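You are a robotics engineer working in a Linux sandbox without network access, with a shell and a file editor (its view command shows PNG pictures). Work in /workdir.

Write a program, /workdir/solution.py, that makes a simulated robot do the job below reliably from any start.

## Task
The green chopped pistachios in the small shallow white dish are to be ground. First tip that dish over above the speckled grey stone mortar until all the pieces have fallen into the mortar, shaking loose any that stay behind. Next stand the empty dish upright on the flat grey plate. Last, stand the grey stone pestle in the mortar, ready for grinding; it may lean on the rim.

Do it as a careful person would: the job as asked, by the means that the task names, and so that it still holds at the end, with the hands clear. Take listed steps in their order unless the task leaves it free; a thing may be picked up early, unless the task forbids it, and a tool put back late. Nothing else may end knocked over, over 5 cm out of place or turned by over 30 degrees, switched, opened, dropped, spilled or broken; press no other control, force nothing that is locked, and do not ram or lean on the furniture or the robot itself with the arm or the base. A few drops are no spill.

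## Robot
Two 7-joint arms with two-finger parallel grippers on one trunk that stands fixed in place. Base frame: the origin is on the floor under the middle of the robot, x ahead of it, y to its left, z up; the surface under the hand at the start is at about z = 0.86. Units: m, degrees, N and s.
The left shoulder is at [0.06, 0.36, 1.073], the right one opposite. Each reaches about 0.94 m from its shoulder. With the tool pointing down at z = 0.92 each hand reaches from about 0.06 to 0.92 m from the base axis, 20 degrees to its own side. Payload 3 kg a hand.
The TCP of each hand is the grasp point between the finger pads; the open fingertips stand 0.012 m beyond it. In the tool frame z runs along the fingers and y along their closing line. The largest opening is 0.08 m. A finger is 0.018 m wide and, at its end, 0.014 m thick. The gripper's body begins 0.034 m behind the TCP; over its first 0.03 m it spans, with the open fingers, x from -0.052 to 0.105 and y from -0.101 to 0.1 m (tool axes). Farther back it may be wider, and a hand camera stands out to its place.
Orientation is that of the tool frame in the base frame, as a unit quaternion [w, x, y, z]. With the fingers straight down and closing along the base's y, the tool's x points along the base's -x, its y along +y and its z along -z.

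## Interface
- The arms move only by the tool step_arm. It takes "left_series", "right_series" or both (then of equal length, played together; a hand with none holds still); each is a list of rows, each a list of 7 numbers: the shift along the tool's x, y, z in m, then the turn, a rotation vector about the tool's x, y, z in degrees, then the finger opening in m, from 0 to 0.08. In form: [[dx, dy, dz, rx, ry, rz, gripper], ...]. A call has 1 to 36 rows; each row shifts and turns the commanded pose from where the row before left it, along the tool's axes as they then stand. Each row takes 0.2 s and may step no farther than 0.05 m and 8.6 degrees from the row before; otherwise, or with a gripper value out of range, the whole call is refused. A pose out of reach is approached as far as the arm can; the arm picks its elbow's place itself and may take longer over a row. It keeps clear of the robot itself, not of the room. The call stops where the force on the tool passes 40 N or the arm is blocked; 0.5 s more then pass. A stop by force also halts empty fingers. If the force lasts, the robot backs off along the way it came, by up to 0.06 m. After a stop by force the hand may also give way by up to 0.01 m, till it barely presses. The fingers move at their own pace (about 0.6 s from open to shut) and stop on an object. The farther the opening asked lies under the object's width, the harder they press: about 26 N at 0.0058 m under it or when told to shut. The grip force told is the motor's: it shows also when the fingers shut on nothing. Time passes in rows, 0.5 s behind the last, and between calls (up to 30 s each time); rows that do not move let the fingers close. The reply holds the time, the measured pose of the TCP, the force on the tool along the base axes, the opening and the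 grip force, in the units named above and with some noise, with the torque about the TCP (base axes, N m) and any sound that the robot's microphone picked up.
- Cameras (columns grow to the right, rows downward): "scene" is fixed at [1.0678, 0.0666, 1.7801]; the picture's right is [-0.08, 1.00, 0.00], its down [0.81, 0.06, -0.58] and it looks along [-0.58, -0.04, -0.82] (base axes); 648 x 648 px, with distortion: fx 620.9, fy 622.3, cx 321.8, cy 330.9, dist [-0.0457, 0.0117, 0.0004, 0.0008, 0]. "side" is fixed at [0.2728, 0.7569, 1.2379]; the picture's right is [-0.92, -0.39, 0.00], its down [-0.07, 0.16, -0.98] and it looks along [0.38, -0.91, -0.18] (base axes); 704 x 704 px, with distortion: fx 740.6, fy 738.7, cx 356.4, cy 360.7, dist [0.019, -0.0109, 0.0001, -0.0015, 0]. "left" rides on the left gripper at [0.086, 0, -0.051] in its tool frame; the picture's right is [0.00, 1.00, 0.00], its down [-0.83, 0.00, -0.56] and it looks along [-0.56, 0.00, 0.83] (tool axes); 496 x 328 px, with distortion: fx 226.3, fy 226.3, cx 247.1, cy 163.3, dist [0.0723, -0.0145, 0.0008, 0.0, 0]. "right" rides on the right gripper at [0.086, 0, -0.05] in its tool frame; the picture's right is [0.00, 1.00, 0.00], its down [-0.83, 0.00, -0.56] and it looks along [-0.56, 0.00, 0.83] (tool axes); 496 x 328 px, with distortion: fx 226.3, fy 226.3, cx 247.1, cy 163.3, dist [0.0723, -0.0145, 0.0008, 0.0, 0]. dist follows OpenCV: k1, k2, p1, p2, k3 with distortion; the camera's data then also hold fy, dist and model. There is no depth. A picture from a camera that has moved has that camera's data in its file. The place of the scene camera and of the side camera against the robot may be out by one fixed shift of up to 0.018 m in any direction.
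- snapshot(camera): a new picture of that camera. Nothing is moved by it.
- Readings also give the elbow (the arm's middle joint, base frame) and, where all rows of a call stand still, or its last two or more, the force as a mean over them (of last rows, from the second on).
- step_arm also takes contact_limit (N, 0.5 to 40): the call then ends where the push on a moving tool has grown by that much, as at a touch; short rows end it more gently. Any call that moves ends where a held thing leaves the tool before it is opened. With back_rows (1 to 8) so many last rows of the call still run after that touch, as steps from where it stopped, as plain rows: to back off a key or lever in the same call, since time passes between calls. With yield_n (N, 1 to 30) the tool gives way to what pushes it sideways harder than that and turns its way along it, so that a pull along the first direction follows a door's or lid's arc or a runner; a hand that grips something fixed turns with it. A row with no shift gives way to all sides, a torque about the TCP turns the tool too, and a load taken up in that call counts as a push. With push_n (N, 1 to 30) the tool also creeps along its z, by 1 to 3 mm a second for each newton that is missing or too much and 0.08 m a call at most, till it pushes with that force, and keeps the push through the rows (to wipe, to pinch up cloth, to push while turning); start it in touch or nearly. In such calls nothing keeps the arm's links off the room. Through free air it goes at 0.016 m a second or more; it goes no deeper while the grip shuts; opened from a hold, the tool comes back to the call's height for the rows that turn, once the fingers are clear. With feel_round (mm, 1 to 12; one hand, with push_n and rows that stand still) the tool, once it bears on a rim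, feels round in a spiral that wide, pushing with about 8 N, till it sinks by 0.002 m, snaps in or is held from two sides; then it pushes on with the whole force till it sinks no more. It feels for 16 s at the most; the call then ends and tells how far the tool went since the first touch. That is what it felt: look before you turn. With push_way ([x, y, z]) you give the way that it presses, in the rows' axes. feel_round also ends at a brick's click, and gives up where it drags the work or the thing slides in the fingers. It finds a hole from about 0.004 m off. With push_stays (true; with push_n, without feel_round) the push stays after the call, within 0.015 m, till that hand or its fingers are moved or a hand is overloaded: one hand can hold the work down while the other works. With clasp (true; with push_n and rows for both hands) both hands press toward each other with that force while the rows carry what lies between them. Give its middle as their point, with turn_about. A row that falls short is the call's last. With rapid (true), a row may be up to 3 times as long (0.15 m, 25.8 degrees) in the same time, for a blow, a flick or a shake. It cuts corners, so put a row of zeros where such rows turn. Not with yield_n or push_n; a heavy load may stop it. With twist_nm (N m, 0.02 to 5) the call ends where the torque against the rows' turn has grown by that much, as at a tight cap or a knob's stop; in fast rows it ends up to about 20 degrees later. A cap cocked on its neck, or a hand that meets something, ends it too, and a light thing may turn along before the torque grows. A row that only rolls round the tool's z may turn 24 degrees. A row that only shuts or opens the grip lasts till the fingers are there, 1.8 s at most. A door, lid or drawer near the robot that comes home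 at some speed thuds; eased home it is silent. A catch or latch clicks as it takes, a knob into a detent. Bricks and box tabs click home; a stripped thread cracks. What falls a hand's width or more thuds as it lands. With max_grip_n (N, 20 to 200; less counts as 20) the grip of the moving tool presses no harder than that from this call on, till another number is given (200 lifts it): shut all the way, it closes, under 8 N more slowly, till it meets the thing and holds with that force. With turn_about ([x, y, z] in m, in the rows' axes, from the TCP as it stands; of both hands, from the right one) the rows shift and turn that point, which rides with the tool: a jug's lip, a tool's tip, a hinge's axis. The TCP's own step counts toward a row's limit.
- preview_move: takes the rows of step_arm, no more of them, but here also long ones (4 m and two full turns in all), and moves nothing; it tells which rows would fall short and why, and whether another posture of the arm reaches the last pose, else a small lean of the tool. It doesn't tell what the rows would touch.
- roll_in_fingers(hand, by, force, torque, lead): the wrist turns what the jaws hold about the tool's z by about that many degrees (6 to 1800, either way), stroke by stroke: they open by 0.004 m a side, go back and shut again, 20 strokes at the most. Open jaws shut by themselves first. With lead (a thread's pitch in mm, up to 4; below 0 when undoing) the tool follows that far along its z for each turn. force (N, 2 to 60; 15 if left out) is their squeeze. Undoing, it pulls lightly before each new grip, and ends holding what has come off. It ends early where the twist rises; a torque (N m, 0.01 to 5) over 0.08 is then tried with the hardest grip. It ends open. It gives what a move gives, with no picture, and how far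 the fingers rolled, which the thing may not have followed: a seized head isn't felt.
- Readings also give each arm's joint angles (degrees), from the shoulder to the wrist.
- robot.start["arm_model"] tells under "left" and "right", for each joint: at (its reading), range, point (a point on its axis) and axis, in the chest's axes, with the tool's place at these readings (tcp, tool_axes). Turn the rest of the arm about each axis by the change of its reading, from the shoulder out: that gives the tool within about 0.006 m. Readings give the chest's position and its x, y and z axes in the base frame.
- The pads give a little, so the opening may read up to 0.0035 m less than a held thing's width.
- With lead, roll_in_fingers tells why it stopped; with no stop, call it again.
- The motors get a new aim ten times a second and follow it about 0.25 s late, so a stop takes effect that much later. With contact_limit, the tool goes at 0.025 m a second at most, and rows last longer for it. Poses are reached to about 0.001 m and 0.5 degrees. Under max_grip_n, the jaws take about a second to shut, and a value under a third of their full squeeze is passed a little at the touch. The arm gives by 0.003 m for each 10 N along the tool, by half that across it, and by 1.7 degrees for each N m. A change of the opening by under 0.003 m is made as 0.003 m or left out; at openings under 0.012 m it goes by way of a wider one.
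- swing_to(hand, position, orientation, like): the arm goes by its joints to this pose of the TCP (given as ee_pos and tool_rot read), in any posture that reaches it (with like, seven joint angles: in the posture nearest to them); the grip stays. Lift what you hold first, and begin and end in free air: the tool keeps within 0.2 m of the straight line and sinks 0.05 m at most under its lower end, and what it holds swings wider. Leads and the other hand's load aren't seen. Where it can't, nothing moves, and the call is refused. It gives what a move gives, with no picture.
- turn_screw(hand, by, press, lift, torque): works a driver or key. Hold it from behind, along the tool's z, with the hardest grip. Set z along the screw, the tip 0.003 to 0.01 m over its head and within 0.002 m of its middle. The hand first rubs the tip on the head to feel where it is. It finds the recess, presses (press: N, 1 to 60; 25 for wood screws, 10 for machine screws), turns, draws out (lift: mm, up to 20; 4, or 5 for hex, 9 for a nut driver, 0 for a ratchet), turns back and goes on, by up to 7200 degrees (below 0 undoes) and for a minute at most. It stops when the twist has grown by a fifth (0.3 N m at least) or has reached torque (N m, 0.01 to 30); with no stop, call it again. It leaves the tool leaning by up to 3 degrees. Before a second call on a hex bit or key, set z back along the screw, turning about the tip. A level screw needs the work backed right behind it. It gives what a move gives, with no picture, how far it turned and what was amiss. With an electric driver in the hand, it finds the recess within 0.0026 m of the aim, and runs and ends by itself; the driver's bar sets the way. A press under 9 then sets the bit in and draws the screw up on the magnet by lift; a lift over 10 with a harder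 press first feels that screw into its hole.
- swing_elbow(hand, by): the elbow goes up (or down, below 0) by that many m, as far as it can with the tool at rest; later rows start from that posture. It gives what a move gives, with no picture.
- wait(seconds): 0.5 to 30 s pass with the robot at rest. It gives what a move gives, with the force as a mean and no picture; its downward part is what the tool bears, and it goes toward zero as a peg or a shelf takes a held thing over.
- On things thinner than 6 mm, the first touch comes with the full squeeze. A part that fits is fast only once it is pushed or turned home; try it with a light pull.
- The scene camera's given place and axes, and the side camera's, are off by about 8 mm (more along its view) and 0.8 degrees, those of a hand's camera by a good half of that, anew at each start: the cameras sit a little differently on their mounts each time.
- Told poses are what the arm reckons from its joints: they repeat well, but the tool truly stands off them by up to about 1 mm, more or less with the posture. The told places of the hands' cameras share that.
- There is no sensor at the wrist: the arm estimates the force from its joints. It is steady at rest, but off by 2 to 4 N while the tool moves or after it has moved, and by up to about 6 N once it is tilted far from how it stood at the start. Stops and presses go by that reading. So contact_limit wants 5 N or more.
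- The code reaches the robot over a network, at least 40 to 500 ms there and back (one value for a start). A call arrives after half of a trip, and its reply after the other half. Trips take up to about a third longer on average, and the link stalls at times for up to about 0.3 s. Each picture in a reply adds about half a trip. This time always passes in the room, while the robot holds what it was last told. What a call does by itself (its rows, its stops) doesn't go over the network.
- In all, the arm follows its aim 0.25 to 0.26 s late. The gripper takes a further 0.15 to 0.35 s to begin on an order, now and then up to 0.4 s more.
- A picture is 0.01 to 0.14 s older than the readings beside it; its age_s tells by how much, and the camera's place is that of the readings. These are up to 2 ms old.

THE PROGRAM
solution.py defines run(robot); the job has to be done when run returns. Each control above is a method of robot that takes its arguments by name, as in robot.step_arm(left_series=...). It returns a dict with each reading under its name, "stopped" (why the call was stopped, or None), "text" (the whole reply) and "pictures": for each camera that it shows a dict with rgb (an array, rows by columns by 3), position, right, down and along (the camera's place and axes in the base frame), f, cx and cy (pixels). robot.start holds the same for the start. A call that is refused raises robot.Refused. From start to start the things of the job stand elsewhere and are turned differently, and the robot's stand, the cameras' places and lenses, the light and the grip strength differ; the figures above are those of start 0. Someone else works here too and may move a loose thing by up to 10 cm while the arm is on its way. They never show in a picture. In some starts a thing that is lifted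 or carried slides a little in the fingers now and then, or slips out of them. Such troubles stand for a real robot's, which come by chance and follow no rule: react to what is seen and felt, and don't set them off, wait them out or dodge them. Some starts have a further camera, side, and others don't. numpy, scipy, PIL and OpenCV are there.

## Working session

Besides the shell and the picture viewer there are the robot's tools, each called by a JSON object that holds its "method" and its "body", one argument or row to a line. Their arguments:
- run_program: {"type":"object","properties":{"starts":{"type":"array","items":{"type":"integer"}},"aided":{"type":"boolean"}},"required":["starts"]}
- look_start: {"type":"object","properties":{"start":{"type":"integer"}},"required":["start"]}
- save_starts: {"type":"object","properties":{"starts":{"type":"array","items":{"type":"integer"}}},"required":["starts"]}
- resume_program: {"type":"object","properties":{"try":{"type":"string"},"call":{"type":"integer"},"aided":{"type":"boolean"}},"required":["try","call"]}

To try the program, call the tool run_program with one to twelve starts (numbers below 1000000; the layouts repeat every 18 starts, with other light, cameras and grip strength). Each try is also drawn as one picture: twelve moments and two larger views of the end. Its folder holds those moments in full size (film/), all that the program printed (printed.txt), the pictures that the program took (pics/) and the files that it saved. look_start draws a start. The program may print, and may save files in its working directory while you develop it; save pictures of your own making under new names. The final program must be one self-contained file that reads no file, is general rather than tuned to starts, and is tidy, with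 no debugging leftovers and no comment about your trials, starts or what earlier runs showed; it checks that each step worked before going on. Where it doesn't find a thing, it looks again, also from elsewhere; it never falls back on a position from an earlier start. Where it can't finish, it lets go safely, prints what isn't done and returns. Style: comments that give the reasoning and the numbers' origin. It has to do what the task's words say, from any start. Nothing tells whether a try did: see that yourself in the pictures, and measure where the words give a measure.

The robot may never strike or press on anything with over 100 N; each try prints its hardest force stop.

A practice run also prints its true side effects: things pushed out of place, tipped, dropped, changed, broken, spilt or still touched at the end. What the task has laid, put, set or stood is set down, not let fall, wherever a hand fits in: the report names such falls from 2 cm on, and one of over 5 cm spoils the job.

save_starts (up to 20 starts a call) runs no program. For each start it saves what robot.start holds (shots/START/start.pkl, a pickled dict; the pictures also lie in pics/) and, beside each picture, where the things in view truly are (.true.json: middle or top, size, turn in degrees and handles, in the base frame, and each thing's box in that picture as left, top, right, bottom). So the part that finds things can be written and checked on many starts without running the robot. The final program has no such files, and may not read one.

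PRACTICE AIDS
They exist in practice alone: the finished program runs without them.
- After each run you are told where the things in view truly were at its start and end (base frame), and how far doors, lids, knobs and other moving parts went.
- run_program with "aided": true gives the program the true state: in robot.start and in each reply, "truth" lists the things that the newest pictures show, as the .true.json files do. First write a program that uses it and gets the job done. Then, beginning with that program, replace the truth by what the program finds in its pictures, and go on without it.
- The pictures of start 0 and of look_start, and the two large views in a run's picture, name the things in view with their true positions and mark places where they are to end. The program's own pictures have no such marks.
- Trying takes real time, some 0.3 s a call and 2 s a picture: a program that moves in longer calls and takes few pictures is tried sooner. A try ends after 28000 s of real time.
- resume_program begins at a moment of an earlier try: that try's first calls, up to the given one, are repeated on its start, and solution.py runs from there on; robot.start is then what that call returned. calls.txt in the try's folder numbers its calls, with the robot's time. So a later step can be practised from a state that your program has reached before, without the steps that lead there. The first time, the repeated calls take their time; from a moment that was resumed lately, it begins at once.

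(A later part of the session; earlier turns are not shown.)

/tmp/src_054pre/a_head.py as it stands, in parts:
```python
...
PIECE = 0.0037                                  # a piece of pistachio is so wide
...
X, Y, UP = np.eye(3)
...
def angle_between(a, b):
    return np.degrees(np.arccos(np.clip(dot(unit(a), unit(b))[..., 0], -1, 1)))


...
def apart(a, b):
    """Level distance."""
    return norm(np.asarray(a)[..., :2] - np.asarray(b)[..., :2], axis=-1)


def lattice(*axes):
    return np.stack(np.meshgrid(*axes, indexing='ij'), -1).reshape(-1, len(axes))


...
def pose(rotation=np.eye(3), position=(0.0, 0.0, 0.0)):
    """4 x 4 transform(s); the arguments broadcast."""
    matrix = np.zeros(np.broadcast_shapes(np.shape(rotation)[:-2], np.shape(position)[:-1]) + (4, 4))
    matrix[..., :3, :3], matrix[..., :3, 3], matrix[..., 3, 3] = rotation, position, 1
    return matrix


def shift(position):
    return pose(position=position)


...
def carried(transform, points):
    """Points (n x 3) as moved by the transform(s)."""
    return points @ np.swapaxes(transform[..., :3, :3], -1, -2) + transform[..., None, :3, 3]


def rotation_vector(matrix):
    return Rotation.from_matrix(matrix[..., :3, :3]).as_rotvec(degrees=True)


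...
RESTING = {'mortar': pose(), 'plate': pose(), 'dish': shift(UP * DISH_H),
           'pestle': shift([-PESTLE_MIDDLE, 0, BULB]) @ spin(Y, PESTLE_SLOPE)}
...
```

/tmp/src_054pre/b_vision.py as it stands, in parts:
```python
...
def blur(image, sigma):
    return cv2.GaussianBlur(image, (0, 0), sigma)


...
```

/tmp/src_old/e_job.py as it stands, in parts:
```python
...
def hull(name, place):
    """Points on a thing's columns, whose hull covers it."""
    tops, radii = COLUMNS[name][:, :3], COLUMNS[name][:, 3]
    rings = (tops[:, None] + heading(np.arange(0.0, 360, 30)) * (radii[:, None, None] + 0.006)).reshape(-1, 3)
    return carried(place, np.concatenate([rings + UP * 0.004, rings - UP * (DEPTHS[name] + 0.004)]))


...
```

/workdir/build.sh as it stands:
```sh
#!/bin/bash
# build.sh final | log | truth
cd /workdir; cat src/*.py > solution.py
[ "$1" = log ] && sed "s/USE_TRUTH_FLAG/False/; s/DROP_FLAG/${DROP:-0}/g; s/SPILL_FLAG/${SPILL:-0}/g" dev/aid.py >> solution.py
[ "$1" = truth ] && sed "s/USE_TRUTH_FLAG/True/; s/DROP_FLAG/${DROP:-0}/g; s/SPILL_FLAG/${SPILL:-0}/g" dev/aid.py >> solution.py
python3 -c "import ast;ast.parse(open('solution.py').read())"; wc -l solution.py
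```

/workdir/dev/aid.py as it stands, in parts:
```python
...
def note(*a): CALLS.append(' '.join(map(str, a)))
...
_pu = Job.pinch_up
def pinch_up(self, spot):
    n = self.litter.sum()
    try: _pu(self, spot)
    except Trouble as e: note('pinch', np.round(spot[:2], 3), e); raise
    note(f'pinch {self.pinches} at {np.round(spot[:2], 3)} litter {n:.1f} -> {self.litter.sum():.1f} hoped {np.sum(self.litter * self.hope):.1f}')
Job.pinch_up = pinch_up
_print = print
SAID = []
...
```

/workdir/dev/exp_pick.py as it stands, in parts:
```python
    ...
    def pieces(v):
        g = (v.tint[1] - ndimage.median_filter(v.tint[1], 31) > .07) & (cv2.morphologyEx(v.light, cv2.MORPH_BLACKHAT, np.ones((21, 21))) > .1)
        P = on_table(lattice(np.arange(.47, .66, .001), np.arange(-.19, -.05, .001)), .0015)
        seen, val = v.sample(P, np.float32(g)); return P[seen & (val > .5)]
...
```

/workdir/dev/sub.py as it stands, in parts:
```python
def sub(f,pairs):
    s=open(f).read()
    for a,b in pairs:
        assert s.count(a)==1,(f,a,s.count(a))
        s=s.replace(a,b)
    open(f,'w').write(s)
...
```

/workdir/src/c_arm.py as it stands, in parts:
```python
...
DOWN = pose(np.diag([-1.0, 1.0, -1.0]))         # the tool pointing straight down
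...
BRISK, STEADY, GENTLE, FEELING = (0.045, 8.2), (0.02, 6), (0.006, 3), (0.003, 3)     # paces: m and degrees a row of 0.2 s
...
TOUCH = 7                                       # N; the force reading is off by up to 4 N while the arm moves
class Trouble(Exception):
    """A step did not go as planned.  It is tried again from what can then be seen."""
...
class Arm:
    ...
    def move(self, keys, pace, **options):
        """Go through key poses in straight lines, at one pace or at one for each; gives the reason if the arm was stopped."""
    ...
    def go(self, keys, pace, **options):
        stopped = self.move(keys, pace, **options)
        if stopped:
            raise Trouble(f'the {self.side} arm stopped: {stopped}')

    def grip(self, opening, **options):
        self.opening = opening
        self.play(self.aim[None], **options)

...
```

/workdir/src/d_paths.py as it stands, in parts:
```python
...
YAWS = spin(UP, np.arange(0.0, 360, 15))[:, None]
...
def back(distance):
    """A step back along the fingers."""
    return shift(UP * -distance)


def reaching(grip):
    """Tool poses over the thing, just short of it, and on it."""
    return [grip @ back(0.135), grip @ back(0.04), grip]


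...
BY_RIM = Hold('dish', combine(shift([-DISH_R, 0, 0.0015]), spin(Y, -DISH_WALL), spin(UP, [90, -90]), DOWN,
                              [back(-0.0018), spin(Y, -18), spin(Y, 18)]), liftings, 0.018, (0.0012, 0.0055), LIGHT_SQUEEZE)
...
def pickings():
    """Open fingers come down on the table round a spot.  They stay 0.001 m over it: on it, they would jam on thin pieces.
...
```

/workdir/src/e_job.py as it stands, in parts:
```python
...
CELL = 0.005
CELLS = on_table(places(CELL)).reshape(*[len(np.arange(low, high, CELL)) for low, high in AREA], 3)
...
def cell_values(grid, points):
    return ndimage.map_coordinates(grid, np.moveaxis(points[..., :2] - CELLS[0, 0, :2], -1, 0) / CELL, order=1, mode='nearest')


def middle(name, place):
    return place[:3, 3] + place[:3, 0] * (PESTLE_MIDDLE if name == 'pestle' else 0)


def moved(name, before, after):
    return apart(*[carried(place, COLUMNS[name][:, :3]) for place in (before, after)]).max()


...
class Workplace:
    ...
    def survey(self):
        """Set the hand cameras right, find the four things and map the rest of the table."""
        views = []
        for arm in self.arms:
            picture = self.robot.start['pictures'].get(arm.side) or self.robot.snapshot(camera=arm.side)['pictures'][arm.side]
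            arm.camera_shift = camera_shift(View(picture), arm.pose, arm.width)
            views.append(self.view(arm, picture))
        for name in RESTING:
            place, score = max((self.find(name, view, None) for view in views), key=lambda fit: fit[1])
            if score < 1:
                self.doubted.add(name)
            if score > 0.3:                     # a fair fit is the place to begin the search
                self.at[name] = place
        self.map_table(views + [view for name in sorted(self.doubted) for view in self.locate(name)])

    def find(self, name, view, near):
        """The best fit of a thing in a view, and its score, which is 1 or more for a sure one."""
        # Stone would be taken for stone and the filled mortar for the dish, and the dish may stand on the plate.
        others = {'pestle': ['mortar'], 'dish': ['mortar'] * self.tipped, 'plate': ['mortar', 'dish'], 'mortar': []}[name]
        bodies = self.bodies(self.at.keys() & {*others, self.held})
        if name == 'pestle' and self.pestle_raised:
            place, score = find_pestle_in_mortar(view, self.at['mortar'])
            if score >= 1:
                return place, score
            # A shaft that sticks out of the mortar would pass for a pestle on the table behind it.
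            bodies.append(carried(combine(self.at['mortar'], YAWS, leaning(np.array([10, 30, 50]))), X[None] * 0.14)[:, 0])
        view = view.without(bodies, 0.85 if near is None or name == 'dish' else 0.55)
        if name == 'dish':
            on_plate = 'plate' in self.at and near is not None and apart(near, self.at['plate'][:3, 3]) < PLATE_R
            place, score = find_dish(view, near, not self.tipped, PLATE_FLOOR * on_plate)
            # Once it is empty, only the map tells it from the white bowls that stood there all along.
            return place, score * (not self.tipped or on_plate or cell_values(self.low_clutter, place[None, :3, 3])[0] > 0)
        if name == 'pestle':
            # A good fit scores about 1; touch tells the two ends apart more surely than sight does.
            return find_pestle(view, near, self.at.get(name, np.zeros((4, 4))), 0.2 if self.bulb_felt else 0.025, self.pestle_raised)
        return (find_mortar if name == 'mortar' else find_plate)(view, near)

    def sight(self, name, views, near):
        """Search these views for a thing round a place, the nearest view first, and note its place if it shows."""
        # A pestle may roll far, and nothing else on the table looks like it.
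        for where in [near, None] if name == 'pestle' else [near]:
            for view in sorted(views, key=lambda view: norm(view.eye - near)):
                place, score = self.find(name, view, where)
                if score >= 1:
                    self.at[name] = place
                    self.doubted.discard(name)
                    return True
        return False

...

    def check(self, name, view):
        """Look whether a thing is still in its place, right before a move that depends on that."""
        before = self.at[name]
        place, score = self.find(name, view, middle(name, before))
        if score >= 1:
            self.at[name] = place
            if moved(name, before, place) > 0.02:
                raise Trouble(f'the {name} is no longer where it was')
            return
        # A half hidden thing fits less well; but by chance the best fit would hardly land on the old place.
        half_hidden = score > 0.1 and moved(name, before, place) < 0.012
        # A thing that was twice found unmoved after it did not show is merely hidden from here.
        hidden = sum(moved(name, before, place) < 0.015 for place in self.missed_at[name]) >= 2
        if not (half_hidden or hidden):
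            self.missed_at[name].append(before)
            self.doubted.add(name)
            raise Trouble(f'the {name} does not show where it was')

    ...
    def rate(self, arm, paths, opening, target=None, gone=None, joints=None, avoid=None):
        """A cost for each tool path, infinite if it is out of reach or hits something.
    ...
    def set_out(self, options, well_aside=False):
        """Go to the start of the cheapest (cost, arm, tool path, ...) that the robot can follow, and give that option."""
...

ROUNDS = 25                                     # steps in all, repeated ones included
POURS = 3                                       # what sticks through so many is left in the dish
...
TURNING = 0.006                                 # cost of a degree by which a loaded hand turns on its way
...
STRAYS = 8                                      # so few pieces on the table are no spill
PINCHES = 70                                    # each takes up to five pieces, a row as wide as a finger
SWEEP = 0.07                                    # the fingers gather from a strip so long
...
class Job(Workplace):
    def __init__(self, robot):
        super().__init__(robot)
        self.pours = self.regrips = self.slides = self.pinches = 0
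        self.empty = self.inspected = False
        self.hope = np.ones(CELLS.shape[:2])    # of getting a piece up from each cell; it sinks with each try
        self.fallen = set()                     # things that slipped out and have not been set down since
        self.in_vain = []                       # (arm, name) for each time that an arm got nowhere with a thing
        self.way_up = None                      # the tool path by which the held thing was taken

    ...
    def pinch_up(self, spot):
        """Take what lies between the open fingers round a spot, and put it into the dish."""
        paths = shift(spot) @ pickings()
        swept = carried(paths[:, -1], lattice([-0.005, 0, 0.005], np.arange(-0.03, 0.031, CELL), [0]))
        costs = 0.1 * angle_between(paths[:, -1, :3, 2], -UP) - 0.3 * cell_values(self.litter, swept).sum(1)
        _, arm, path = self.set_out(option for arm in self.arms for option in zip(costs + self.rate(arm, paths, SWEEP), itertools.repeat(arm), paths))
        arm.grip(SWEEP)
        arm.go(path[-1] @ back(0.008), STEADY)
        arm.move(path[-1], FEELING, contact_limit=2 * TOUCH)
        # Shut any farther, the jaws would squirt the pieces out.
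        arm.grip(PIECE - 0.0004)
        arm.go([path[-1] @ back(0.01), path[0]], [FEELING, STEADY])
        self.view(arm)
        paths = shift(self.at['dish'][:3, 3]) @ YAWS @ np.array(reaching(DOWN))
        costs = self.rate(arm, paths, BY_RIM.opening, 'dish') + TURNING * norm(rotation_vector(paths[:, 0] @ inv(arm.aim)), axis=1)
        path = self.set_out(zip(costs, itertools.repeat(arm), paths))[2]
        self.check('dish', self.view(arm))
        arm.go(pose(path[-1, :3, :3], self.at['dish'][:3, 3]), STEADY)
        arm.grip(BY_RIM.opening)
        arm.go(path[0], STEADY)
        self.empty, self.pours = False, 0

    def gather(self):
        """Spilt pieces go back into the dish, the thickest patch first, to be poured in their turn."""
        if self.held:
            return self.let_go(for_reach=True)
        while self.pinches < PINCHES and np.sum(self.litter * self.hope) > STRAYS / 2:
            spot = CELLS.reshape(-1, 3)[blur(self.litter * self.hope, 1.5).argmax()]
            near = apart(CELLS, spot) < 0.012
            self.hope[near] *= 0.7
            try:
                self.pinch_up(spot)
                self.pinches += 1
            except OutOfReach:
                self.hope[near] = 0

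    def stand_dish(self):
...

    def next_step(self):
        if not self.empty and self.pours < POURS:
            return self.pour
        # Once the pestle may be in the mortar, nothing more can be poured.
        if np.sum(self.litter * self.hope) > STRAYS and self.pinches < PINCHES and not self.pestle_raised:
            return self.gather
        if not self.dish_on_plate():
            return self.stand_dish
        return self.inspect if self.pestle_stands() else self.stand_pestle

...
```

```bash
cd /workdir; cat src/d_paths.py; sed -n 1,162p src/a_head.py
```

```text
# ---------------------------------------------------------------- grips and paths

# A path is a row of key poses of the held thing (or of the empty tool) in the frame of the thing it leads to.
# The functions give many paths that are all the same to the task, but not to the arm.
YAWS = spin(UP, np.arange(0.0, 360, 15))[:, None]
# Level moves that a lying pestle may be given, in its own frame: a shift, and a turn about where it balances.
LEVEL = shift(X * PESTLE_BALANCE) @ spin(Y, -PESTLE_SLOPE)
SLIDES = combine(LEVEL, shift([0 * X, *[length * way for length in (0.06, 0.12) for way in heading(np.arange(0.0, 360, 30))]]),
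                 spin(UP, [0, 35, -35, 70, -70]), inv(LEVEL))[1:]
DRAGS = shift([length * way for length in (0.06, 0.12, 0.18) for way in heading(np.arange(0.0, 360, 30))])      # and the dish

# Tipping: (angle, the lip's place ahead of the mortar's middle, its height over the rim).  The lip stays as low
# as the foot of the dish, and later the palm, allow, and a little short because the pieces fall forward.
TIPPING = np.array([(0, 0.030, 0.065), (25, 0.015, 0.045), (50, 0.0, 0.032), (70, -0.008, 0.025), (90, -0.010, 0.025),
                    (105, -0.010, 0.040), (118, -0.008, 0.054), (128, -0.005, 0.070)])
FALLING = 4                                     # index of the first angle on the way to which pieces may fall
PESTLE_SWING = 70                               # so far its weight turns the pestle in a light pinch
PESTLE_LEAN = 22                                # off plumb: under 19 the bulb slides off the wall, over 26 it may skid
SWING_ERROR = 12                                # the swing is seen no better than this


def back(distance):
    """A step back along the fingers."""
    return shift(UP * -distance)


def reaching(grip):
    """Tool poses over the thing, just short of it, and on it."""
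    return [grip @ back(0.135), grip @ back(0.04), grip]


def liftings(grip):
    return YAWS @ np.array([*reaching(grip), shift(UP * 0.03) @ grip])


def draggings(grip, slides):
    return np.array([[*reaching(grip), *between(grip, end, [0.5, 1])] for end in slides @ grip])


def swung(grip, angle=PESTLE_SWING):
    """The grip once the pestle has swung about its knob."""
    return shift(X * PESTLE_KNOB) @ spin(Y, angle) @ shift(X * -PESTLE_KNOB) @ grip


def raisings(grip):
    """The fingers lift the thin end in an arc about the bulb, till the pestle is plumb.

    At first the bulb stays on the table and the pestle turns in the pinch.  For the rest, where its weight has
    little lever, it hangs free and the hand turns with it.
    """
    rise, lift = np.array([(15, 0), (30, 0), (45, 0.001), (58, 0.003), (PESTLE_SWING, 0.010), (90 + PESTLE_SLOPE, 0.020)]).T
    return np.array([[*reaching(grip), *shift(np.outer(lift, UP)) @ spin(Y, -rise) @ swung(grip, rise.clip(max=PESTLE_SWING))]])


def uprootings(grip):
    return spin(X, np.arange(0.0, 360, 30))[:, None] @ np.array([*reaching(grip), shift(X * 0.02) @ grip])


def squared(grip):
    """The grip once jaws that stood askew to the lying pestle have shut, and turned it."""
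    return pose(turn(UP, 90 - bearing(grip[:3, 1]) % 180) @ grip[:3, :3], grip[:3, 3])


def slidings(grip, slides):
    """The pestle is eased off the table by 3 mm and drawn along."""
    ease = shift(UP * 0.003)
    return np.array([[*reaching(grip), *ease @ between(grip, end, [0, 0.5, 1]), end] for end in slides @ squared(grip)])


class Hold(NamedTuple):
    """A way to take a thing."""
    name: str
    grips: np.ndarray                           # tool poses in the thing's frame; the first is the ideal
    paths: Callable                             # from a grip to the tool paths that take the thing with it
    opening: float                              # on the way in and out
    widths: tuple                               # what a good grip reads; the pads give by up to 0.003
    squeeze: float = FULL_SQUEEZE
    settled: Callable = np.asarray              # from a grip to what it has become when the thing is carried
    slides: np.ndarray = None                   # the moves to choose from, if it is only to be drawn over the table


# The dish is wider than the jaws open, so they pinch its wall, leaning as the wall does.  With the TCP level with
# the rim the inner fingertip ends just over the bend to the floor.  A sideways lean adds reach.  The lightest
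# squeeze is ample for so light a dish, and jolts the pieces least should the pinch give and catch again.
BY_RIM = Hold('dish', combine(shift([-DISH_R, 0, 0.0015]), spin(Y, -DISH_WALL), spin(UP, [90, -90]), DOWN,
                              [back(-0.0018), spin(Y, -18), spin(Y, 18)]), liftings, 0.018, (0.0012, 0.0055), LIGHT_SQUEEZE)
# The wall has 14 flats.  On a flat the pinch reads 0.0028 and lets the dish slide; astride the edge between two
# it reads 0.0043 and holds far better.
FLAT, ON_FLAT, ASTRIDE = 360 / 14, 0.0032, 0.0038
# To draw the dish over the table, any pinch on its near half will do, even with a piece or the bend in it.
BY_NEAR_SIDE = Hold('dish', combine(spin(UP, [0, 30, -30, 60, -60, 90, -90]), BY_RIM.grips), draggings, BY_RIM.opening,
                    (0.0012, 0.012), LIGHT_SQUEEZE, slides=DRAGS)
# Taken by the knob, the pestle (3 N) pulls with 0.2 N m.  The lightest pinch holds about a third of that, so it
# works as a hinge in which the bulb stays down.  The fingertips pass 0.002 to 0.005 m over the table.  A hand that
# leans toward the bulb has to have its camera on the other side.
BY_THIN_END = Hold('pestle', combine(shift([PESTLE_KNOB - 0.007, 0, 0.0015]),
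                                     [*combine(spin(Y, [0, 8, 16, 24]), spin(UP, [180, 0])), *spin(Y, [-8, -15]) @ spin(UP, 180)],
                                     DOWN), raisings, 0.056, (0.021, 0.033), LIGHT_SQUEEZE, swung)
# A pestle that stands on end is taken from above.
BY_TOP = Hold('pestle', combine(shift(X * (PESTLE_KNOB + 0.001)), spin(Y, [90, 70, 110]), DOWN), uprootings, 0.066, (0.021, 0.033))
# If the thin end is too far off, or too near the mortar for the palm, the pestle is first moved by another part.
BY_ANY_PART = Hold('pestle', combine(shift([(PESTLE_BALANCE, 0, 0.005), (0.005, 0, 0.003)]), spin(UP, [0, 25, -25]),
                                     spin(Y, [0, 12, -12]), spin(X, [0, 9, -9]), spin(UP, [180, 0]), DOWN),
                   slidings, 0.066, (0.021, 0.042), settled=squared, slides=SLIDES)


def pourings():
    """The lip opposite the grip goes down: no finger is in the way, and the weight does not twist the pinch."""
    angle, ahead, height = TIPPING.T
    return YAWS @ shift(np.outer(ahead, X) + np.outer(MORTAR_H + height, UP)) @ spin(Y, angle) @ shift(X * -DISH_R)


def settings(height=0.0, short=0.0):
    """The dish comes from the side of the grip down on a surface at this height, so much short of the middle."""
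    return YAWS @ shift([(-short - 0.03, 0, height + 0.12), (-short, 0, height + 0.016), (-short, 0, height)]) @ RESTING['dish']


def platings():
    """The plate's floor is flat to 0.055 m from its middle, so the foot may stand 0.02 m off it to spare reach."""
    return np.concatenate([settings(PLATE_FLOOR), settings(PLATE_FLOOR, 0.02)])


def standings():
    """The pestle goes plumb into the bore, leans till its shaft lies on the rim, and slides down to the floor.

    The hand leans less than that, and the rim turns the pestle the rest of the way in the pinch: so no gap is left,
    through which it would fall and kick the bulb away.  It may lean either way in that hinge, and to spare reach it
    may lean already as it goes in, with room to swing back.
    """
    leant = leaning(PESTLE_LEAN) @ shift(np.outer([0.018, 0], X)) @ swung(pose(), -SWING_ERROR)
    bulbs = np.outer([MORTAR_H + 0.025 + BULB, MORTAR_FLOOR + 0.03 + BULB], UP)
    paths = [YAWS @ np.concatenate([pose(turn(Y, lean - 90), bulbs - X * room), leant]) for lean, room in ((0, 0), (PESTLE_LEAN, 0.012))]
    return np.concatenate([path @ spin(X, roll) for path in paths for roll in (0, 180)])


def pickings():
    """Open fingers come down on the table round a spot.  They stay 0.001 m over it: on it, they would jam on thin pieces.

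    Leaning adds reach, but then only a corner of each fingertip sweeps the table.
    """
    tools = combine(YAWS, shift(UP * 0.013), spin(Y, [0, 15, -15]), DOWN)
    tools[:, 2, 3] += PAD[0] * np.abs(tools[:, 2, 0])
    return np.stack(reaching(tools), 1)


def makeshift(paths):
    """A cost for each path, by how far it departs from the first in the thing's tilt at the start and place at the end."""
    return 0.15 * angle_between(paths[:, 0, 2, :3], paths[0, 0, 2, :3]) + 25 * norm(paths[:, -1, :2, 3], axis=1)


def lookouts(distances, slants):
    """Tool poses from which the camera has the origin in its line of sight."""
    return combine(YAWS[::2], spin(Y, slants), shift(np.outer(distances, UP)), spin(Y, SIGHT_ANGLE), spin(UP, 180), DOWN,
                   shift(-CAMERA))[:, None]
"""Tip the pistachios into the mortar, stand the dish on the plate, stand the pestle in the mortar.

The things are found by fitting their known shapes to the pictures.  Every move is chosen among many
candidates by a model of the arm, and every step is checked by sight or touch before the next begins.
Lengths are in m, angles in degrees, places in the base frame unless said otherwise.
"""
import contextlib
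import copy
import itertools
from functools import cached_property
from typing import Callable, NamedTuple

import cv2
import numpy as np
from numpy.linalg import inv, norm
from scipy import ndimage
from scipy.spatial.distance import cdist
from scipy.spatial.transform import Rotation

# ---------------------------------------------------------------- the things, as measured in pictures

TABLE = 0.86                                    # height of the table top, from the robot's data
AREA = ((0.35, 1.10), (-0.62, 0.62))            # x and y range of the table top that the hands reach
DISH_R, DISH_H = 0.0413, 0.0295                 # crest of the dish's rim: radius, height over its foot
DISH_RINGS = np.array([(0.0420, 0.0), (0.0425, -0.001), (0.0405, -0.0095), (0.0355, -0.0185), (0.025, -0.0295)])
DISH_WALL = 16                                  # the upper wall leans outward by this much
MORTAR_R, MORTAR_H, MORTAR_BORE = 0.065, 0.090, 0.049
MORTAR_FLOOR = 0.024                            # inner floor over the table
MORTAR_RINGS = np.array([(0.064, 0.0875), (0.065, 0.078), (0.0632, 0.058), (0.0557, 0.036), (0.041, 0.002)])
PLATE_R, PLATE_H, PLATE_FLOOR = 0.0995, 0.019, 0.006
# The pestle is 0.151 long.  As a chain of balls: (distance from the middle of its bulb, radius).
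PESTLE_BALLS = np.array([(0.000, 0.0190), (0.009, 0.0193), (0.021, 0.0180), (0.033, 0.0160), (0.045, 0.0143),
                         (0.057, 0.0135), (0.069, 0.0135), (0.081, 0.0138), (0.093, 0.0142), (0.105, 0.0146),
                         (0.118, 0.0143)])
BULB = 0.0195                                   # height of the bulb's middle over what it rests on
PESTLE_MIDDLE, PESTLE_BALANCE = 0.0565, 0.048   # from the bulb to half its length, and to where it balances
PESTLE_KNOB = 0.122                             # from the bulb to the thickest place of the thin end
PESTLE_SLOPE = 2.4                              # a lying pestle's axis dips so much toward the thin end

PIECE = 0.0037                                  # a piece of pistachio is so wide

PAD = (0.009, 0.0108, -0.0042, 0.0095)          # a dark finger pad: half width, z of its tip and back, thickness

X, Y, UP = np.eye(3)


# ---------------------------------------------------------------- geometry

def unit(v):
    return v / np.maximum(norm(v, axis=-1, keepdims=True), 1e-9)


def dot(a, b):
    return np.sum(a * b, axis=-1, keepdims=True)


def heading(angle):
    """Level unit vector(s) at this angle from the base's x."""
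    a = np.radians(angle)
    return np.stack([np.cos(a), np.sin(a), np.zeros_like(a)], -1)


def bearing(v):
    return np.degrees(np.arctan2(v[..., 1], v[..., 0]))


def turn(axis, angle):
    """Rotation matrix (or matrices) about an axis, by Rodrigues' formula."""
    cross = np.cross(np.eye(3), unit(np.asarray(axis, float))[..., None, :])
    angle = np.radians(angle)[..., None, None]
    return np.eye(3) + np.sin(angle) * cross + (1 - np.cos(angle)) * (cross @ cross)


def angle_between(a, b):
    return np.degrees(np.arccos(np.clip(dot(unit(a), unit(b))[..., 0], -1, 1)))


def on_table(xy, height=0.0):
    xy = np.asarray(xy, float)[..., :2]
    return np.concatenate([xy, np.full(xy.shape[:-1] + (1,), TABLE + height)], -1)


def apart(a, b):
    """Level distance."""
    return norm(np.asarray(a)[..., :2] - np.asarray(b)[..., :2], axis=-1)


def lattice(*axes):
    return np.stack(np.meshgrid(*axes, indexing='ij'), -1).reshape(-1, len(axes))


def ramp(x, zero, one):
    return np.clip((x - zero) / (one - zero), 0, 1)


def pose(rotation=np.eye(3), position=(0.0, 0.0, 0.0)):
    """4 x 4 transform(s); the arguments broadcast."""
    matrix = np.zeros(np.broadcast_shapes(np.shape(rotation)[:-2], np.shape(position)[:-1]) + (4, 4))
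    matrix[..., :3, :3], matrix[..., :3, 3], matrix[..., 3, 3] = rotation, position, 1
    return matrix


def shift(position):
    return pose(position=position)


def spin(axis, angle):
    return pose(turn(axis, angle))


def carried(transform, points):
    """Points (n x 3) as moved by the transform(s)."""
    return points @ np.swapaxes(transform[..., :3, :3], -1, -2) + transform[..., None, :3, 3]


def rotation_vector(matrix):
    return Rotation.from_matrix(matrix[..., :3, :3]).as_rotvec(degrees=True)


def between(start, end, fractions):
    """Poses on the straight way from one pose to another."""
    fractions = np.asarray(fractions)[:, None]
    turned = Rotation.from_rotvec(fractions * rotation_vector(inv(start) @ end), degrees=True).as_matrix()
    return pose(start[:3, :3] @ turned, start[:3, 3] + fractions * (end - start)[:3, 3])


def twist(matrix):
    """The part of a rotation that is about the z axis."""
    return np.degrees(np.arctan2(matrix[..., 1, 0] - matrix[..., 0, 1], matrix[..., 0, 0] + matrix[..., 1, 1]))


def combine(*choices):
    """All products that take one transform from each choice."""
    products = np.eye(4)[None]
    for choice in choices:
        products = (products[:, None] @ np.reshape(choice, (-1, 4, 4))).reshape(-1, 4, 4)
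    return products


# Each thing has a frame.  Mortar and plate: at the middle of the foot.  Dish: at the middle of the rim, with x
# away from the grip.  Pestle: in the bulb, with x along the shaft.  At rest they lie so over their spot:
RESTING = {'mortar': pose(), 'plate': pose(), 'dish': shift(UP * DISH_H),
           'pestle': shift([-PESTLE_MIDDLE, 0, BULB]) @ spin(Y, PESTLE_SLOPE)}
# Upright cylinders that enclose them: (x, y, z of the top, radius).
COLUMNS = {'mortar': np.array([(0, 0, MORTAR_H, MORTAR_R)]), 'plate': np.array([(0, 0, PLATE_H, PLATE_R)]),
           'dish': np.array([(0, 0, 0, DISH_R + 0.001)]), 'pestle': PESTLE_BALLS @ [(1, 0, 0, 0), (0, 0, 1, 1)]}
DEPTHS = {'mortar': MORTAR_H, 'plate': PLATE_H, 'dish': DISH_H, 'pestle': 2 * BULB}


def hull(name, place):
    """Points round a thing's columns, whose hull covers it."""
    tops, radii = COLUMNS[name][:, :3], COLUMNS[name][:, 3]
    rings = (tops[:, None] + heading(np.arange(0.0, 360, 30)) * (radii[:, None, None] + 0.006)).reshape(-1, 3)
    return carried(place, np.concatenate([rings + UP * 0.004, rings - UP * (DEPTHS[name] + 0.004)]))


def leaning(lean):
    """The pestle in the mortar's frame: bulb on the floor, and shaft so far off plumb against the edge of the bore."""
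    angle = np.radians(lean)
    height = MORTAR_FLOOR + BULB
    offset = MORTAR_BORE - (MORTAR_H - height) * np.tan(angle) - PESTLE_BALLS[:, 1].min() / np.cos(angle)
    return pose(turn(Y, np.subtract(lean, 90)), np.multiply.outer(offset, X) + UP * height)
```

```bash
cd /workdir; cp -r src /tmp/src_055; cat > /tmp/ed.py <<'EOF'
exec(open('dev/sub.py').read())
f='src/e_job.py'
sub(f,[
('''    def sight(self, name, views, near):''','''    def note(self, name, place):
        """Keep a thing's place; gives whether it is a new one.  There, its own specks may have been counted as pieces."""
        new = name not in self.at or moved(name, self.at[name], place) > 0.02
        self.at[name] = place
        if new:
            self.litter[np.min([apart(CELLS, point) for point in hull(name, place)], 0) < 0.05] = 0
        return new

    def sight(self, name, views, near):'''),
('''                if score >= 1:
                    self.at[name] = place
                    self.doubted.discard(name)''','''                if score >= 1:
                    self.note(name, place)
                    self.doubted.discard(name)'''),
('''    def check(self, name, view):
        """Look whether a thing is still in its place, right before a move that depends on that."""''','''    def check(self, name, view, must_show=True):
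        """Look whether a thing is still in its place, right before a move that depends on that."""'''),
('''            self.at[name] = place
            if moved(name, before, place) > 0.02:
                raise Trouble(f'the {name} is no longer where it was')''','''            if self.note(name, place):
                raise Trouble(f'the {name} is no longer where it was')'''),
('''        if not (half_hidden or hidden):''','''        if must_show and not (half_hidden or hidden):'''),
('''ROUNDS = 25 ''','''ROUNDS = 40 '''),
('''PINCHES = 70                                    # each''','''PINCHES = 150                                   # each'''),
('''        self.empty = self.inspected = False
''','''        self.empty = self.gathering = self.inspected = False
'''),
('''# of getting a piece up from each cell; it sinks with each try''','''# of getting a piece up from each cell; it sinks with each vain try'''),
('''        arm.grip(SWEEP)
        arm.go(path[-1] @ back(0.008), STEADY)
        arm.move(path[-1], FEELING, contact_limit=2 * TOUCH)
        # Shut any farther, the jaws would squirt the pieces out.
        arm.grip(PIECE - 0.0004)
        arm.go([path[-1] @ back(0.01), path[0]], [FEELING, STEADY])
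        self.view(arm)
        paths =''','''        arm.grip(SWEEP)
        for place, pace, options in ((path[1], STEADY, {}), (path[2], FEELING, {'contact_limit': 2 * TOUCH})):
            view = self.view(arm)
            for name in RESTING:
                if apart(middle(name, self.at[name]), spot) < 0.25:
                    self.check(name, view, must_show=False)
            arm.move(place, pace, **options)
            if norm((arm.pose - place)[:3, 3]) > 0.003:
                self.doubted |= RESTING.keys()
                raise Trouble('the hand was stopped on its way to the spilt pieces')
        # Shut any farther, the jaws would squirt the pieces out.
        arm.grip(PIECE - 0.0004)
        if arm.width > 4 * PIECE:
            self.doubted |= RESTING.keys()
            raise Trouble('the fingers have met more than pieces')
        arm.go([path[-1] @ back(0.01), path[0]], [FEELING, STEADY])
        self.view(arm)
        return arm

    def refill(self, arm):
        """The fingers open inside the dish, so that the pieces do not bounce out."""
        paths ='''),
('''        """Take what lies between the open fingers round a spot, and put it into the dish."""''','''        """Take what lies between the open fingers round a spot; gives the arm that did."""'''),
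('''        while self.pinches < PINCHES and np.sum(self.litter * self.hope) > STRAYS / 2:
            spot = CELLS.reshape(-1, 3)[blur(self.litter * self.hope, 1.5).argmax()]
            near = apart(CELLS, spot) < 0.012
            self.hope[near] *= 0.7
            try:
                self.pinch_up(spot)
                self.pinches += 1
            except OutOfReach:
                self.hope[near] = 0
''','''        self.gathering = True
        while self.pinches < PINCHES and np.sum(self.litter * self.hope) > STRAYS / 2:
            spot = CELLS.reshape(-1, 3)[blur(self.litter * self.hope, 1.5).argmax()]
            near, around = apart(CELLS, spot) < 0.012, apart(CELLS, spot) < SWEEP
            before = self.litter[around].sum()
            self.hope[near] /= 2
            try:
                arm = self.pinch_up(spot)
            except OutOfReach:
                self.hope[near] = 0
                continue
            self.pinches += 1
            self.hope[near] *= 2 if self.litter[around].sum() < before - 1 else 1
            self.refill(arm)
        self.gathering = False
'''),
('''    def next_step(self):
        if not self.empty and self.pours < POURS:''','''    def next_step(self):
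        if self.gathering:
            return self.gather
        if not self.empty and self.pours < POURS:'''),
])
sub('dev/aid.py',[("    try: _pu(self, spot)\n","    try: out = _pu(self, spot)\n"),("hoped {np.sum(self.litter * self.hope):.1f}')\n","hoped {np.sum(self.litter * self.hope):.1f}')\n    return out\n")])
EOF
python3 /tmp/ed.py; grep -n "def pinch_up" -A62 src/e_job.py | head -80; sed -n '/^class View/,/^def /p' src/b_vision.py
```

```text
550:    def pinch_up(self, spot):
551-        """Take what lies between the open fingers round a spot; gives the arm that did."""
552-        paths = shift(spot) @ pickings()
553-        swept = carried(paths[:, -1], lattice([-0.005, 0, 0.005], np.arange(-0.03, 0.031, CELL), [0]))
554-        costs = 0.1 * angle_between(paths[:, -1, :3, 2], -UP) - 0.3 * cell_values(self.litter, swept).sum(1)
555-        _, arm, path = self.set_out(option for arm in self.arms for option in zip(costs + self.rate(arm, paths, SWEEP), itertools.repeat(arm), paths))
556-        arm.grip(SWEEP)
557-        for place, pace, options in ((path[1], STEADY, {}), (path[2], FEELING, {'contact_limit': 2 * TOUCH})):
558-            view = self.view(arm)
559-            for name in RESTING:
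560-                if apart(middle(name, self.at[name]), spot) < 0.25:
561-                    self.check(name, view, must_show=False)
562-            arm.move(place, pace, **options)
563-            if norm((arm.pose - place)[:3, 3]) > 0.003:
564-                self.doubted |= RESTING.keys()
565-                raise Trouble('the hand was stopped on its way to the spilt pieces')
566-        # Shut any farther, the jaws would squirt the pieces out.
567-        arm.grip(PIECE - 0.0004)
568-        if arm.width > 4 * PIECE:
569-            self.doubted |= RESTING.keys()
570-            raise Trouble('the fingers have met more than pieces')
571-        arm.go([path[-1] @ back(0.01), path[0]], [FEELING, STEADY])
572-        self.view(arm)
573-        return arm
574-
575-    def refill(self, arm):
576-        """The fingers open inside the dish, so that the pieces do not bounce out."""
577-        paths = shift(self.at['dish'][:3, 3]) @ YAWS @ np.array(reaching(DOWN))
578-        costs = self.rate(arm, paths, BY_RIM.opening, 'dish') + TURNING * norm(rotation_vector(paths[:, 0] @ inv(arm.aim)), axis=1)
579-        path = self.set_out(zip(costs, itertools.repeat(arm), paths))[2]
580-        self.check('dish', self.view(arm))
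581-        arm.go(pose(path[-1, :3, :3], self.at['dish'][:3, 3]), STEADY)
582-        arm.grip(BY_RIM.opening)
583-        arm.go(path[0], STEADY)
584-        self.empty, self.pours = False, 0
585-
586-    def gather(self):
587-        """Spilt pieces go back into the dish, the thickest patch first, to be poured in their turn."""
588-        if self.held:
589-            return self.let_go(for_reach=True)
590-        self.gathering = True
591-        while self.pinches < PINCHES and np.sum(self.litter * self.hope) > STRAYS / 2:
592-            spot = CELLS.reshape(-1, 3)[blur(self.litter * self.hope, 1.5).argmax()]
593-            near, around = apart(CELLS, spot) < 0.012, apart(CELLS, spot) < SWEEP
594-            before = self.litter[around].sum()
595-            self.hope[near] /= 2
596-            try:
597-                arm = self.pinch_up(spot)
598-            except OutOfReach:
599-                self.hope[near] = 0
600-                continue
601-            self.pinches += 1
602-            self.hope[near] *= 2 if self.litter[around].sum() < before - 1 else 1
603-            self.refill(arm)
604-        self.gathering = False
605-
606-    def stand_dish(self):
607-        if not self.held:
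608-            self.take(BY_RIM, lambda arm, grip: min(self.outlook(arm, 'dish', grip, 'plate', platings()), 50))
609-        path = self.carry('plate', platings())
610-        self.check('plate', self.check_grip())
611-        self.holder.go(self.tools('plate', path[1]), STEADY)
612-        self.lower('plate', path[2], 0.003)
class View:
    """A picture with its camera, and the maps that the shape fits sample.

    Brightness and colour are taken as logarithms, so that differences are ratios and hold in any light.
    """

    def __init__(self, picture, shift=0.0):
        self.eye = np.array(picture['position'], float) + shift
        self.axes = np.array([picture['right'], picture['down'], picture['along']], float)
        self.focal = np.array([picture['f'], picture.get('fy', picture['f'])])
        self.centre = np.array([picture['cx'], picture['cy']])
        self.dist = picture.get('dist', np.zeros(5))
        self.rgb = picture['rgb'].astype(np.float32)
        self.clear = np.ones(self.rgb.shape[:2], np.uint8)
        self.needed = 0.85

    def project(self, points):
        """Pixels (column, row) of points; those behind or far beside the camera land outside the picture."""
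        local = (points - self.eye) @ self.axes.T
        x, y = np.moveaxis(local[..., :2] / np.maximum(local[..., 2:], 1e-4), -1, 0)
        k1, k2, p1, p2, k3 = self.dist
        r2 = np.minimum(x * x + y * y, 2.5)       # the lens polynomial holds only about as far as the corners
        gain = 1 + r2 * (k1 + r2 * (k2 + r2 * k3))
        bent = np.stack([x * gain + 2 * p1 * x * y + p2 * (r2 + 2 * np.minimum(x * x, r2)),
                         y * gain + 2 * p2 * x * y + p1 * (r2 + 2 * np.minimum(y * y, r2))], -1)
        bent[(x * x + y * y > 2.5) | (local[..., 2] < 0.01)] = -9
        return bent * self.focal + self.centre

    def sample(self, points, *maps):
        """For each point: whether it is in clear view, and the value of each map there."""
        where = np.moveaxis(self.project(points), -1, 0)[::-1]
        seen = ndimage.map_coordinates(self.clear, where, order=0) > 0
        return [seen] + [ndimage.map_coordinates(m, where, order=1) for m in maps]

    def hide(self, corners):
        """Leave out what the convex body with these corners covers."""
        pixels = self.project(corners)
        pixels = pixels[np.abs(pixels - self.centre).max(1) < 8 * self.focal[0]]
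        if len(pixels) > 2:
            cv2.fillConvexPoly(self.clear, cv2.convexHull(np.round(pixels).astype(np.int32)), 0)

    def hide_balls(self, centres, radii):
        for outline in circle(self, centres, unit(centres - self.eye), radii[:, None, None] * 1.1, 12)[0]:
            self.hide(outline)

    def without(self, bodies, needed):
        """A copy with convex bodies left out, in which this share of a shape has to show."""
        view = copy.copy(self)
        view.clear, view.needed = self.clear.copy(), needed
        for corners in bodies:
            view.hide(corners)
        return view

    def through(self, rim, needed):
        """A copy of just what shows through an opening."""
        view = self.without([rim], needed)
        view.clear = self.clear - view.clear
        return view

    def share(self, values, seen):
        """Mean over the points in view; a shape of which too little shows counts for less."""
        return np.sum(values * seen, -1) / np.maximum(seen.sum(-1), self.needed * seen.shape[-1])

    def pixel(self, points):
        """Size of a pixel at these points."""
        return norm(points - self.eye, axis=-1, keepdims=True) / self.focal[0]

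    @cached_property
    def raw(self):
        return np.log(self.rgb.mean(2) + 20)       # the offset keeps the grain of dark parts small

    @cached_property
    def light(self):
        return blur(self.raw, 0.8)

    @cached_property
    def even(self):
        """Brightness with the speckle evened out and the edges kept."""
        return blur(cv2.medianBlur(self.raw, 5), 0.6)

    @cached_property
    def tint(self):
        """log(green/red) and log(green/blue), against the picture's bright, pale parts (marble, robot)."""
        red, green, blue = np.moveaxis(np.log(blur(self.rgb, 1.0) + 12), -1, 0)
        tint = np.stack([green - red, green - blue])
        pale = (self.light > np.percentile(self.light, 70)) & (np.abs(tint).max(0) < 0.3)
        return tint - (np.median(tint[:, pale], axis=1)[:, None, None] if pale.any() else 0)

    @cached_property
    def grey(self):
        return ramp(np.abs(self.tint).max(0), 0.24, 0.14)

    @cached_property
    def green(self):
        """Pistachio colour: yellowish green, unlike both the pure green ramekin and the yellow foods."""
        over_red, over_blue = self.tint
        return ramp(over_blue, 0.15, 0.3) * ramp(over_red, 0.0, 0.06) * ramp(over_red / np.maximum(over_blue, 0.1), 0.8, 0.55)

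    @cached_property
    def crumbs(self):
        """The share that loose pieces cover: dark dots that are greener than the ground between them."""
        ground = np.float32(cv2.morphologyEx(self.light, cv2.MORPH_BLACKHAT, np.ones((15, 15))) < 0.08)
        over_red, over_blue = [tint - blur(tint * ground, 8) / (blur(ground, 8) + 1e-3) for tint in self.tint]
        return blur((1 - ground) * (over_blue > 0.03) * (over_red > 0), 2)

    @cached_property
    def speckle(self):
        """Contrast of light and dark specks side by side, which no edge or shadow has, less the camera's grain."""
        size = np.clip(0.009 * self.focal[0] / max(self.eye[2] - TABLE - MORTAR_H, 0.05), 7, 21)      # specks are up to 0.009 m wide
        fine, window = blur(self.raw, 0.7), np.ones((int(size) | 1,) * 2, np.uint8)
        specks = np.minimum(*[blur(cv2.morphologyEx(fine, kind, window), 1.5) for kind in (cv2.MORPH_TOPHAT, cv2.MORPH_BLACKHAT)])
        level = np.exp(self.even)
        return np.maximum(specks - 1.5 * np.median(specks * level) / level, 0)

    @cached_property
    def stone(self):
        return ramp(self.speckle, 0.004, 0.02) * self.grey

    @cached_property
    def plain(self):
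        """Grey or white surface without edges; the median passes over the marble's thin veins."""
        detail = cv2.medianBlur(np.abs(self.light - blur(self.raw, 2.5)), 5)
        return ramp(detail, 0.022, 0.010) * self.grey


def climb(score, guess, step, rounds):
```

```bash
cd /workdir; cat > /tmp/ed.py <<'EOF'
exec(open('dev/sub.py').read())
f='src/e_job.py'
s=open(f).read()
a=s.index('    def pinch_up(self, spot):'); b=s.index('    def gather(self):')
s=s[:a]+'''    def ways_into_dish(self, arm):
        paths = shift(self.at['dish'][:3, 3]) @ YAWS @ np.array(reaching(DOWN))
        return paths, self.rate(arm, paths, BY_RIM.opening, 'dish')

    def pinch_up(self, spot):
        """Take what lies between the open fingers round a spot; gives the arm that did."""
        paths = shift(spot) @ pickings()
        swept = carried(paths[:, -1], lattice([-0.005, 0, 0.005], np.arange(-0.03, 0.031, CELL), [0]))
        costs = 0.1 * angle_between(paths[:, -1, :3, 2], -UP) - 0.3 * cell_values(self.litter, swept).sum(1)
        _, arm, path = self.set_out(option for arm in self.arms for option in zip(
            costs + self.rate(arm, paths, SWEEP) + self.ways_into_dish(arm)[1].min(), itertools.repeat(arm), paths))
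        arm.grip(SWEEP)
        for place in path[1:]:
            view = self.view(arm)
            for name in RESTING:
                if apart(middle(name, self.at[name]), spot) < 0.25:
                    self.check(name, view, must_show=False)
            if arm.move(place, STEADY, contact_limit=2 * TOUCH):
                break
        # A fingertip may have come down on a piece.  Shut any farther, the jaws would squirt the pieces out.
        if norm((arm.pose - path[2])[:3, 3]) < 2 * PIECE:
            arm.grip(PIECE - 0.0004)
        if arm.width > 4 * PIECE:
            self.doubted |= RESTING.keys()
            raise Trouble('the fingers have met more than pieces')
        arm.go([path[2] @ back(0.01), path[0]], [FEELING, STEADY])
        self.view(arm)
        return arm

    def refill(self, arm):
        """The fingers open inside the dish, so that the pieces do not bounce out."""
        paths, costs = self.ways_into_dish(arm)
        costs += TURNING * norm(rotation_vector(paths[:, 0] @ inv(arm.aim)), axis=1)
        path = self.set_out(zip(costs, itertools.repeat(arm), paths))[2]
        self.check('dish', self.view(arm))
        arm.go(pose(path[-1, :3, :3], self.at['dish'][:3, 3]), STEADY)
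        arm.grip(BY_RIM.opening)
        arm.go(path[0], STEADY)
        self.empty, self.pours = False, 0

'''+s[b:]
open(f,'w').write(s)
sub(f,[('''            self.hope[near] /= 2
            try:
                arm = self.pinch_up(spot)
            except OutOfReach:
                self.hope[near] = 0
                continue
            self.pinches += 1
            self.hope[near] *= 2 if self.litter[around].sum() < before - 1 else 1
''','''            self.hope[near] /= 2
            try:
                arm = self.pinch_up(spot)
            except OutOfReach:
                self.hope[near] = 0
                continue
            self.pinches += 1
            if self.litter[around].sum() < before - 1:
                self.hope[near] *= 2
''')])
EOF
python3 /tmp/ed.py; SPILL=6 ./build.sh log; cat dev/tr.sh; cat dev/exp.sh; cat dev/exp_tilt.py
```

```text
1841 solution.py
#!/bin/bash
# tr.sh RUN from to : trace between two times, shortened
awk -v a=$2 -v b=$3 '/^t=/{t=substr($1,3)+0} t>=a&&t<=b' runs/$1/trace.txt | sed -E 's/ q=\[[^]]*\]//; s/ cpu=[0-9.]+//; s/ +/ /g; s/stand_pestle/sp/g; s/stand_dish/sd/g' | grep -v "${4:-XXXX}" | cut -c1-210
#!/bin/bash
# exp.sh file params
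cd /workdir; ./build.sh truth >/dev/null; sed "s/PARAMS/$2/" dev/$1 >> solution.py
def run(robot):
    TRUTH.clear(); LOG.clear(); CALLS.clear(); JOB.clear(); SAID.clear()
    robot = Proxy(robot); job = Job(robot); out = []; job.survey()
    Workplace.find = lambda self, name, view, near: (true_pose(name), 1.0)
    a = job.arms[0]
    def room_grip():
        home = true_pose('dish'); job.at['dish'] = home
        grips = YAWS[:, 0] @ BY_RIM.grips[0], YAWS[:, 0] @ BY_RIM.grips[len(BY_RIM.grips) // 2]
        best = None
        for g in (BY_RIM.grips[0], BY_RIM.grips[3]):
            fr = home @ YAWS[:, 0]
            paths = np.array([[f @ g @ back(.135), f @ g, shift(UP * .03) @ tilted(f, 30) @ g] for f in fr])
            c = job.rate(a, paths, .018, 'dish')
            if best is None or c.min() < best[0]: best = c.min(), fr[c.argmin()], g, paths[c.argmin()]
        return best
    def tilted(f, angle): return f @ shift(X * -DISH_R) @ spin(Y, -angle) @ shift(X * DISH_R)
    c, frame, grip, path = room_grip(); home = frame.copy()
    if not np.isfinite(c): return _print('no grip')
    job.set_out([(0, a, path)]); a.grip(.018); R = frame[:3, :3]; sign = 1; total = 0
    def look():
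        a.move(pose(R, true_pose('dish')[:3, 3]) @ grip @ back(.13), STEADY)
        v = job.view(a); d = pose(R, true_pose('dish')[:3, 3]); LOG.clear()
        g = lattice(np.arange(-.1, .16, .001), np.arange(-.1, .1, .001)); r = norm(g, axis=1)
        P = carried(d, np.c_[g, np.where(r < .04, -.02, -.0285)]); seen, green = v.sample(P, v.green)
        through = v.through(carried(d, heading(np.arange(0., 360, 10)) * DISH_R), 1).sample(P)[0]
        inside = green * through; outside = green * seen * ~through
        return dict(pic=v.rgb.astype(np.uint8), ins=inside.sum(), out=outside.sum(), cx=1e3 * (inside @ g[:, 0]) / max(inside.sum(), 1))
    first = last = look(); out.append(dict(k=-1, **last))
    try:
        for k in range(N):
            force, angle = PLAN[k % len(PLAN)]
            if TRUTH['dish']['tilt'] > 10 or apart(TRUTH['dish']['centre'], home[:3, 3]) > .05 or last['ins'] < .6 * first['ins']: break
            for attempt in range(3):
                f = pose(R, true_pose('dish')[:3, 3]); tool = f @ grip
                if norm((tool - a.aim)[:3, 3]) > .012: a.move([a.aim @ back(.04), tool @ back(.04), tool], STEADY)
                elif norm((tool - a.aim)[:3, 3]) > .0012: a.move(tool, STEADY)
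                a.grip(0.0, max_grip_n=force)
                if .0037 < a.width < .0055 or attempt == 2: break
                a.grip(.018)
                if a.width and attempt == 0: sign = -np.sign(twist(R @ home[:3, :3].T) + 1e-3); R = turn(UP, sign * FLAT / 2) @ R
                else: R = turn(UP, -sign * FLAT / 4) @ R
            w0 = a.width; up = shift(UP * .03) @ tilted(f, angle) @ grip
            def state(): return np.r_[1e3 * a.width, 1e3 * ((inv(a.pose) @ np.r_[TRUTH['dish']['centre'], 1])[2] - carried(inv(grip), CENTRE['dish'][None])[0, 2]), TRUTH['dish']['tilt']]
            rec = [state()]; a.move(up, (.006, 6)); rec.append(state())
            event = abs(rec[1][1] - rec[0][1]) > 3 or a.width < .001 or a.width > w0 + .001
            if event: a.play(a.aim[None]); rec.append(state())
            drift = ((home - f)[:3, 3] * [1, 1, 0]).clip(-.001, .001)
            if a.width > .001: a.move(shift(UP * 1e-3 * (max(rec[-1][1] - rec[0][1], 0) if event else 0) + drift) @ tool, (.008, 7))
            a.grip(.018)
            if event or k % 12 == 11:
                now = look(); out.append(dict(k=k, force=force, angle=angle, event=event, rec=np.array(rec), before={x: last[x] for x in ('ins', 'out', 'cx')}, **now)); last = now
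            CALLS.clear()
    finally:
        pickle.dump(out, open('tilts.pkl', 'wb')); _print(k, 'lifts', sum(o.get('event', 0) for o in out), 'events')
```

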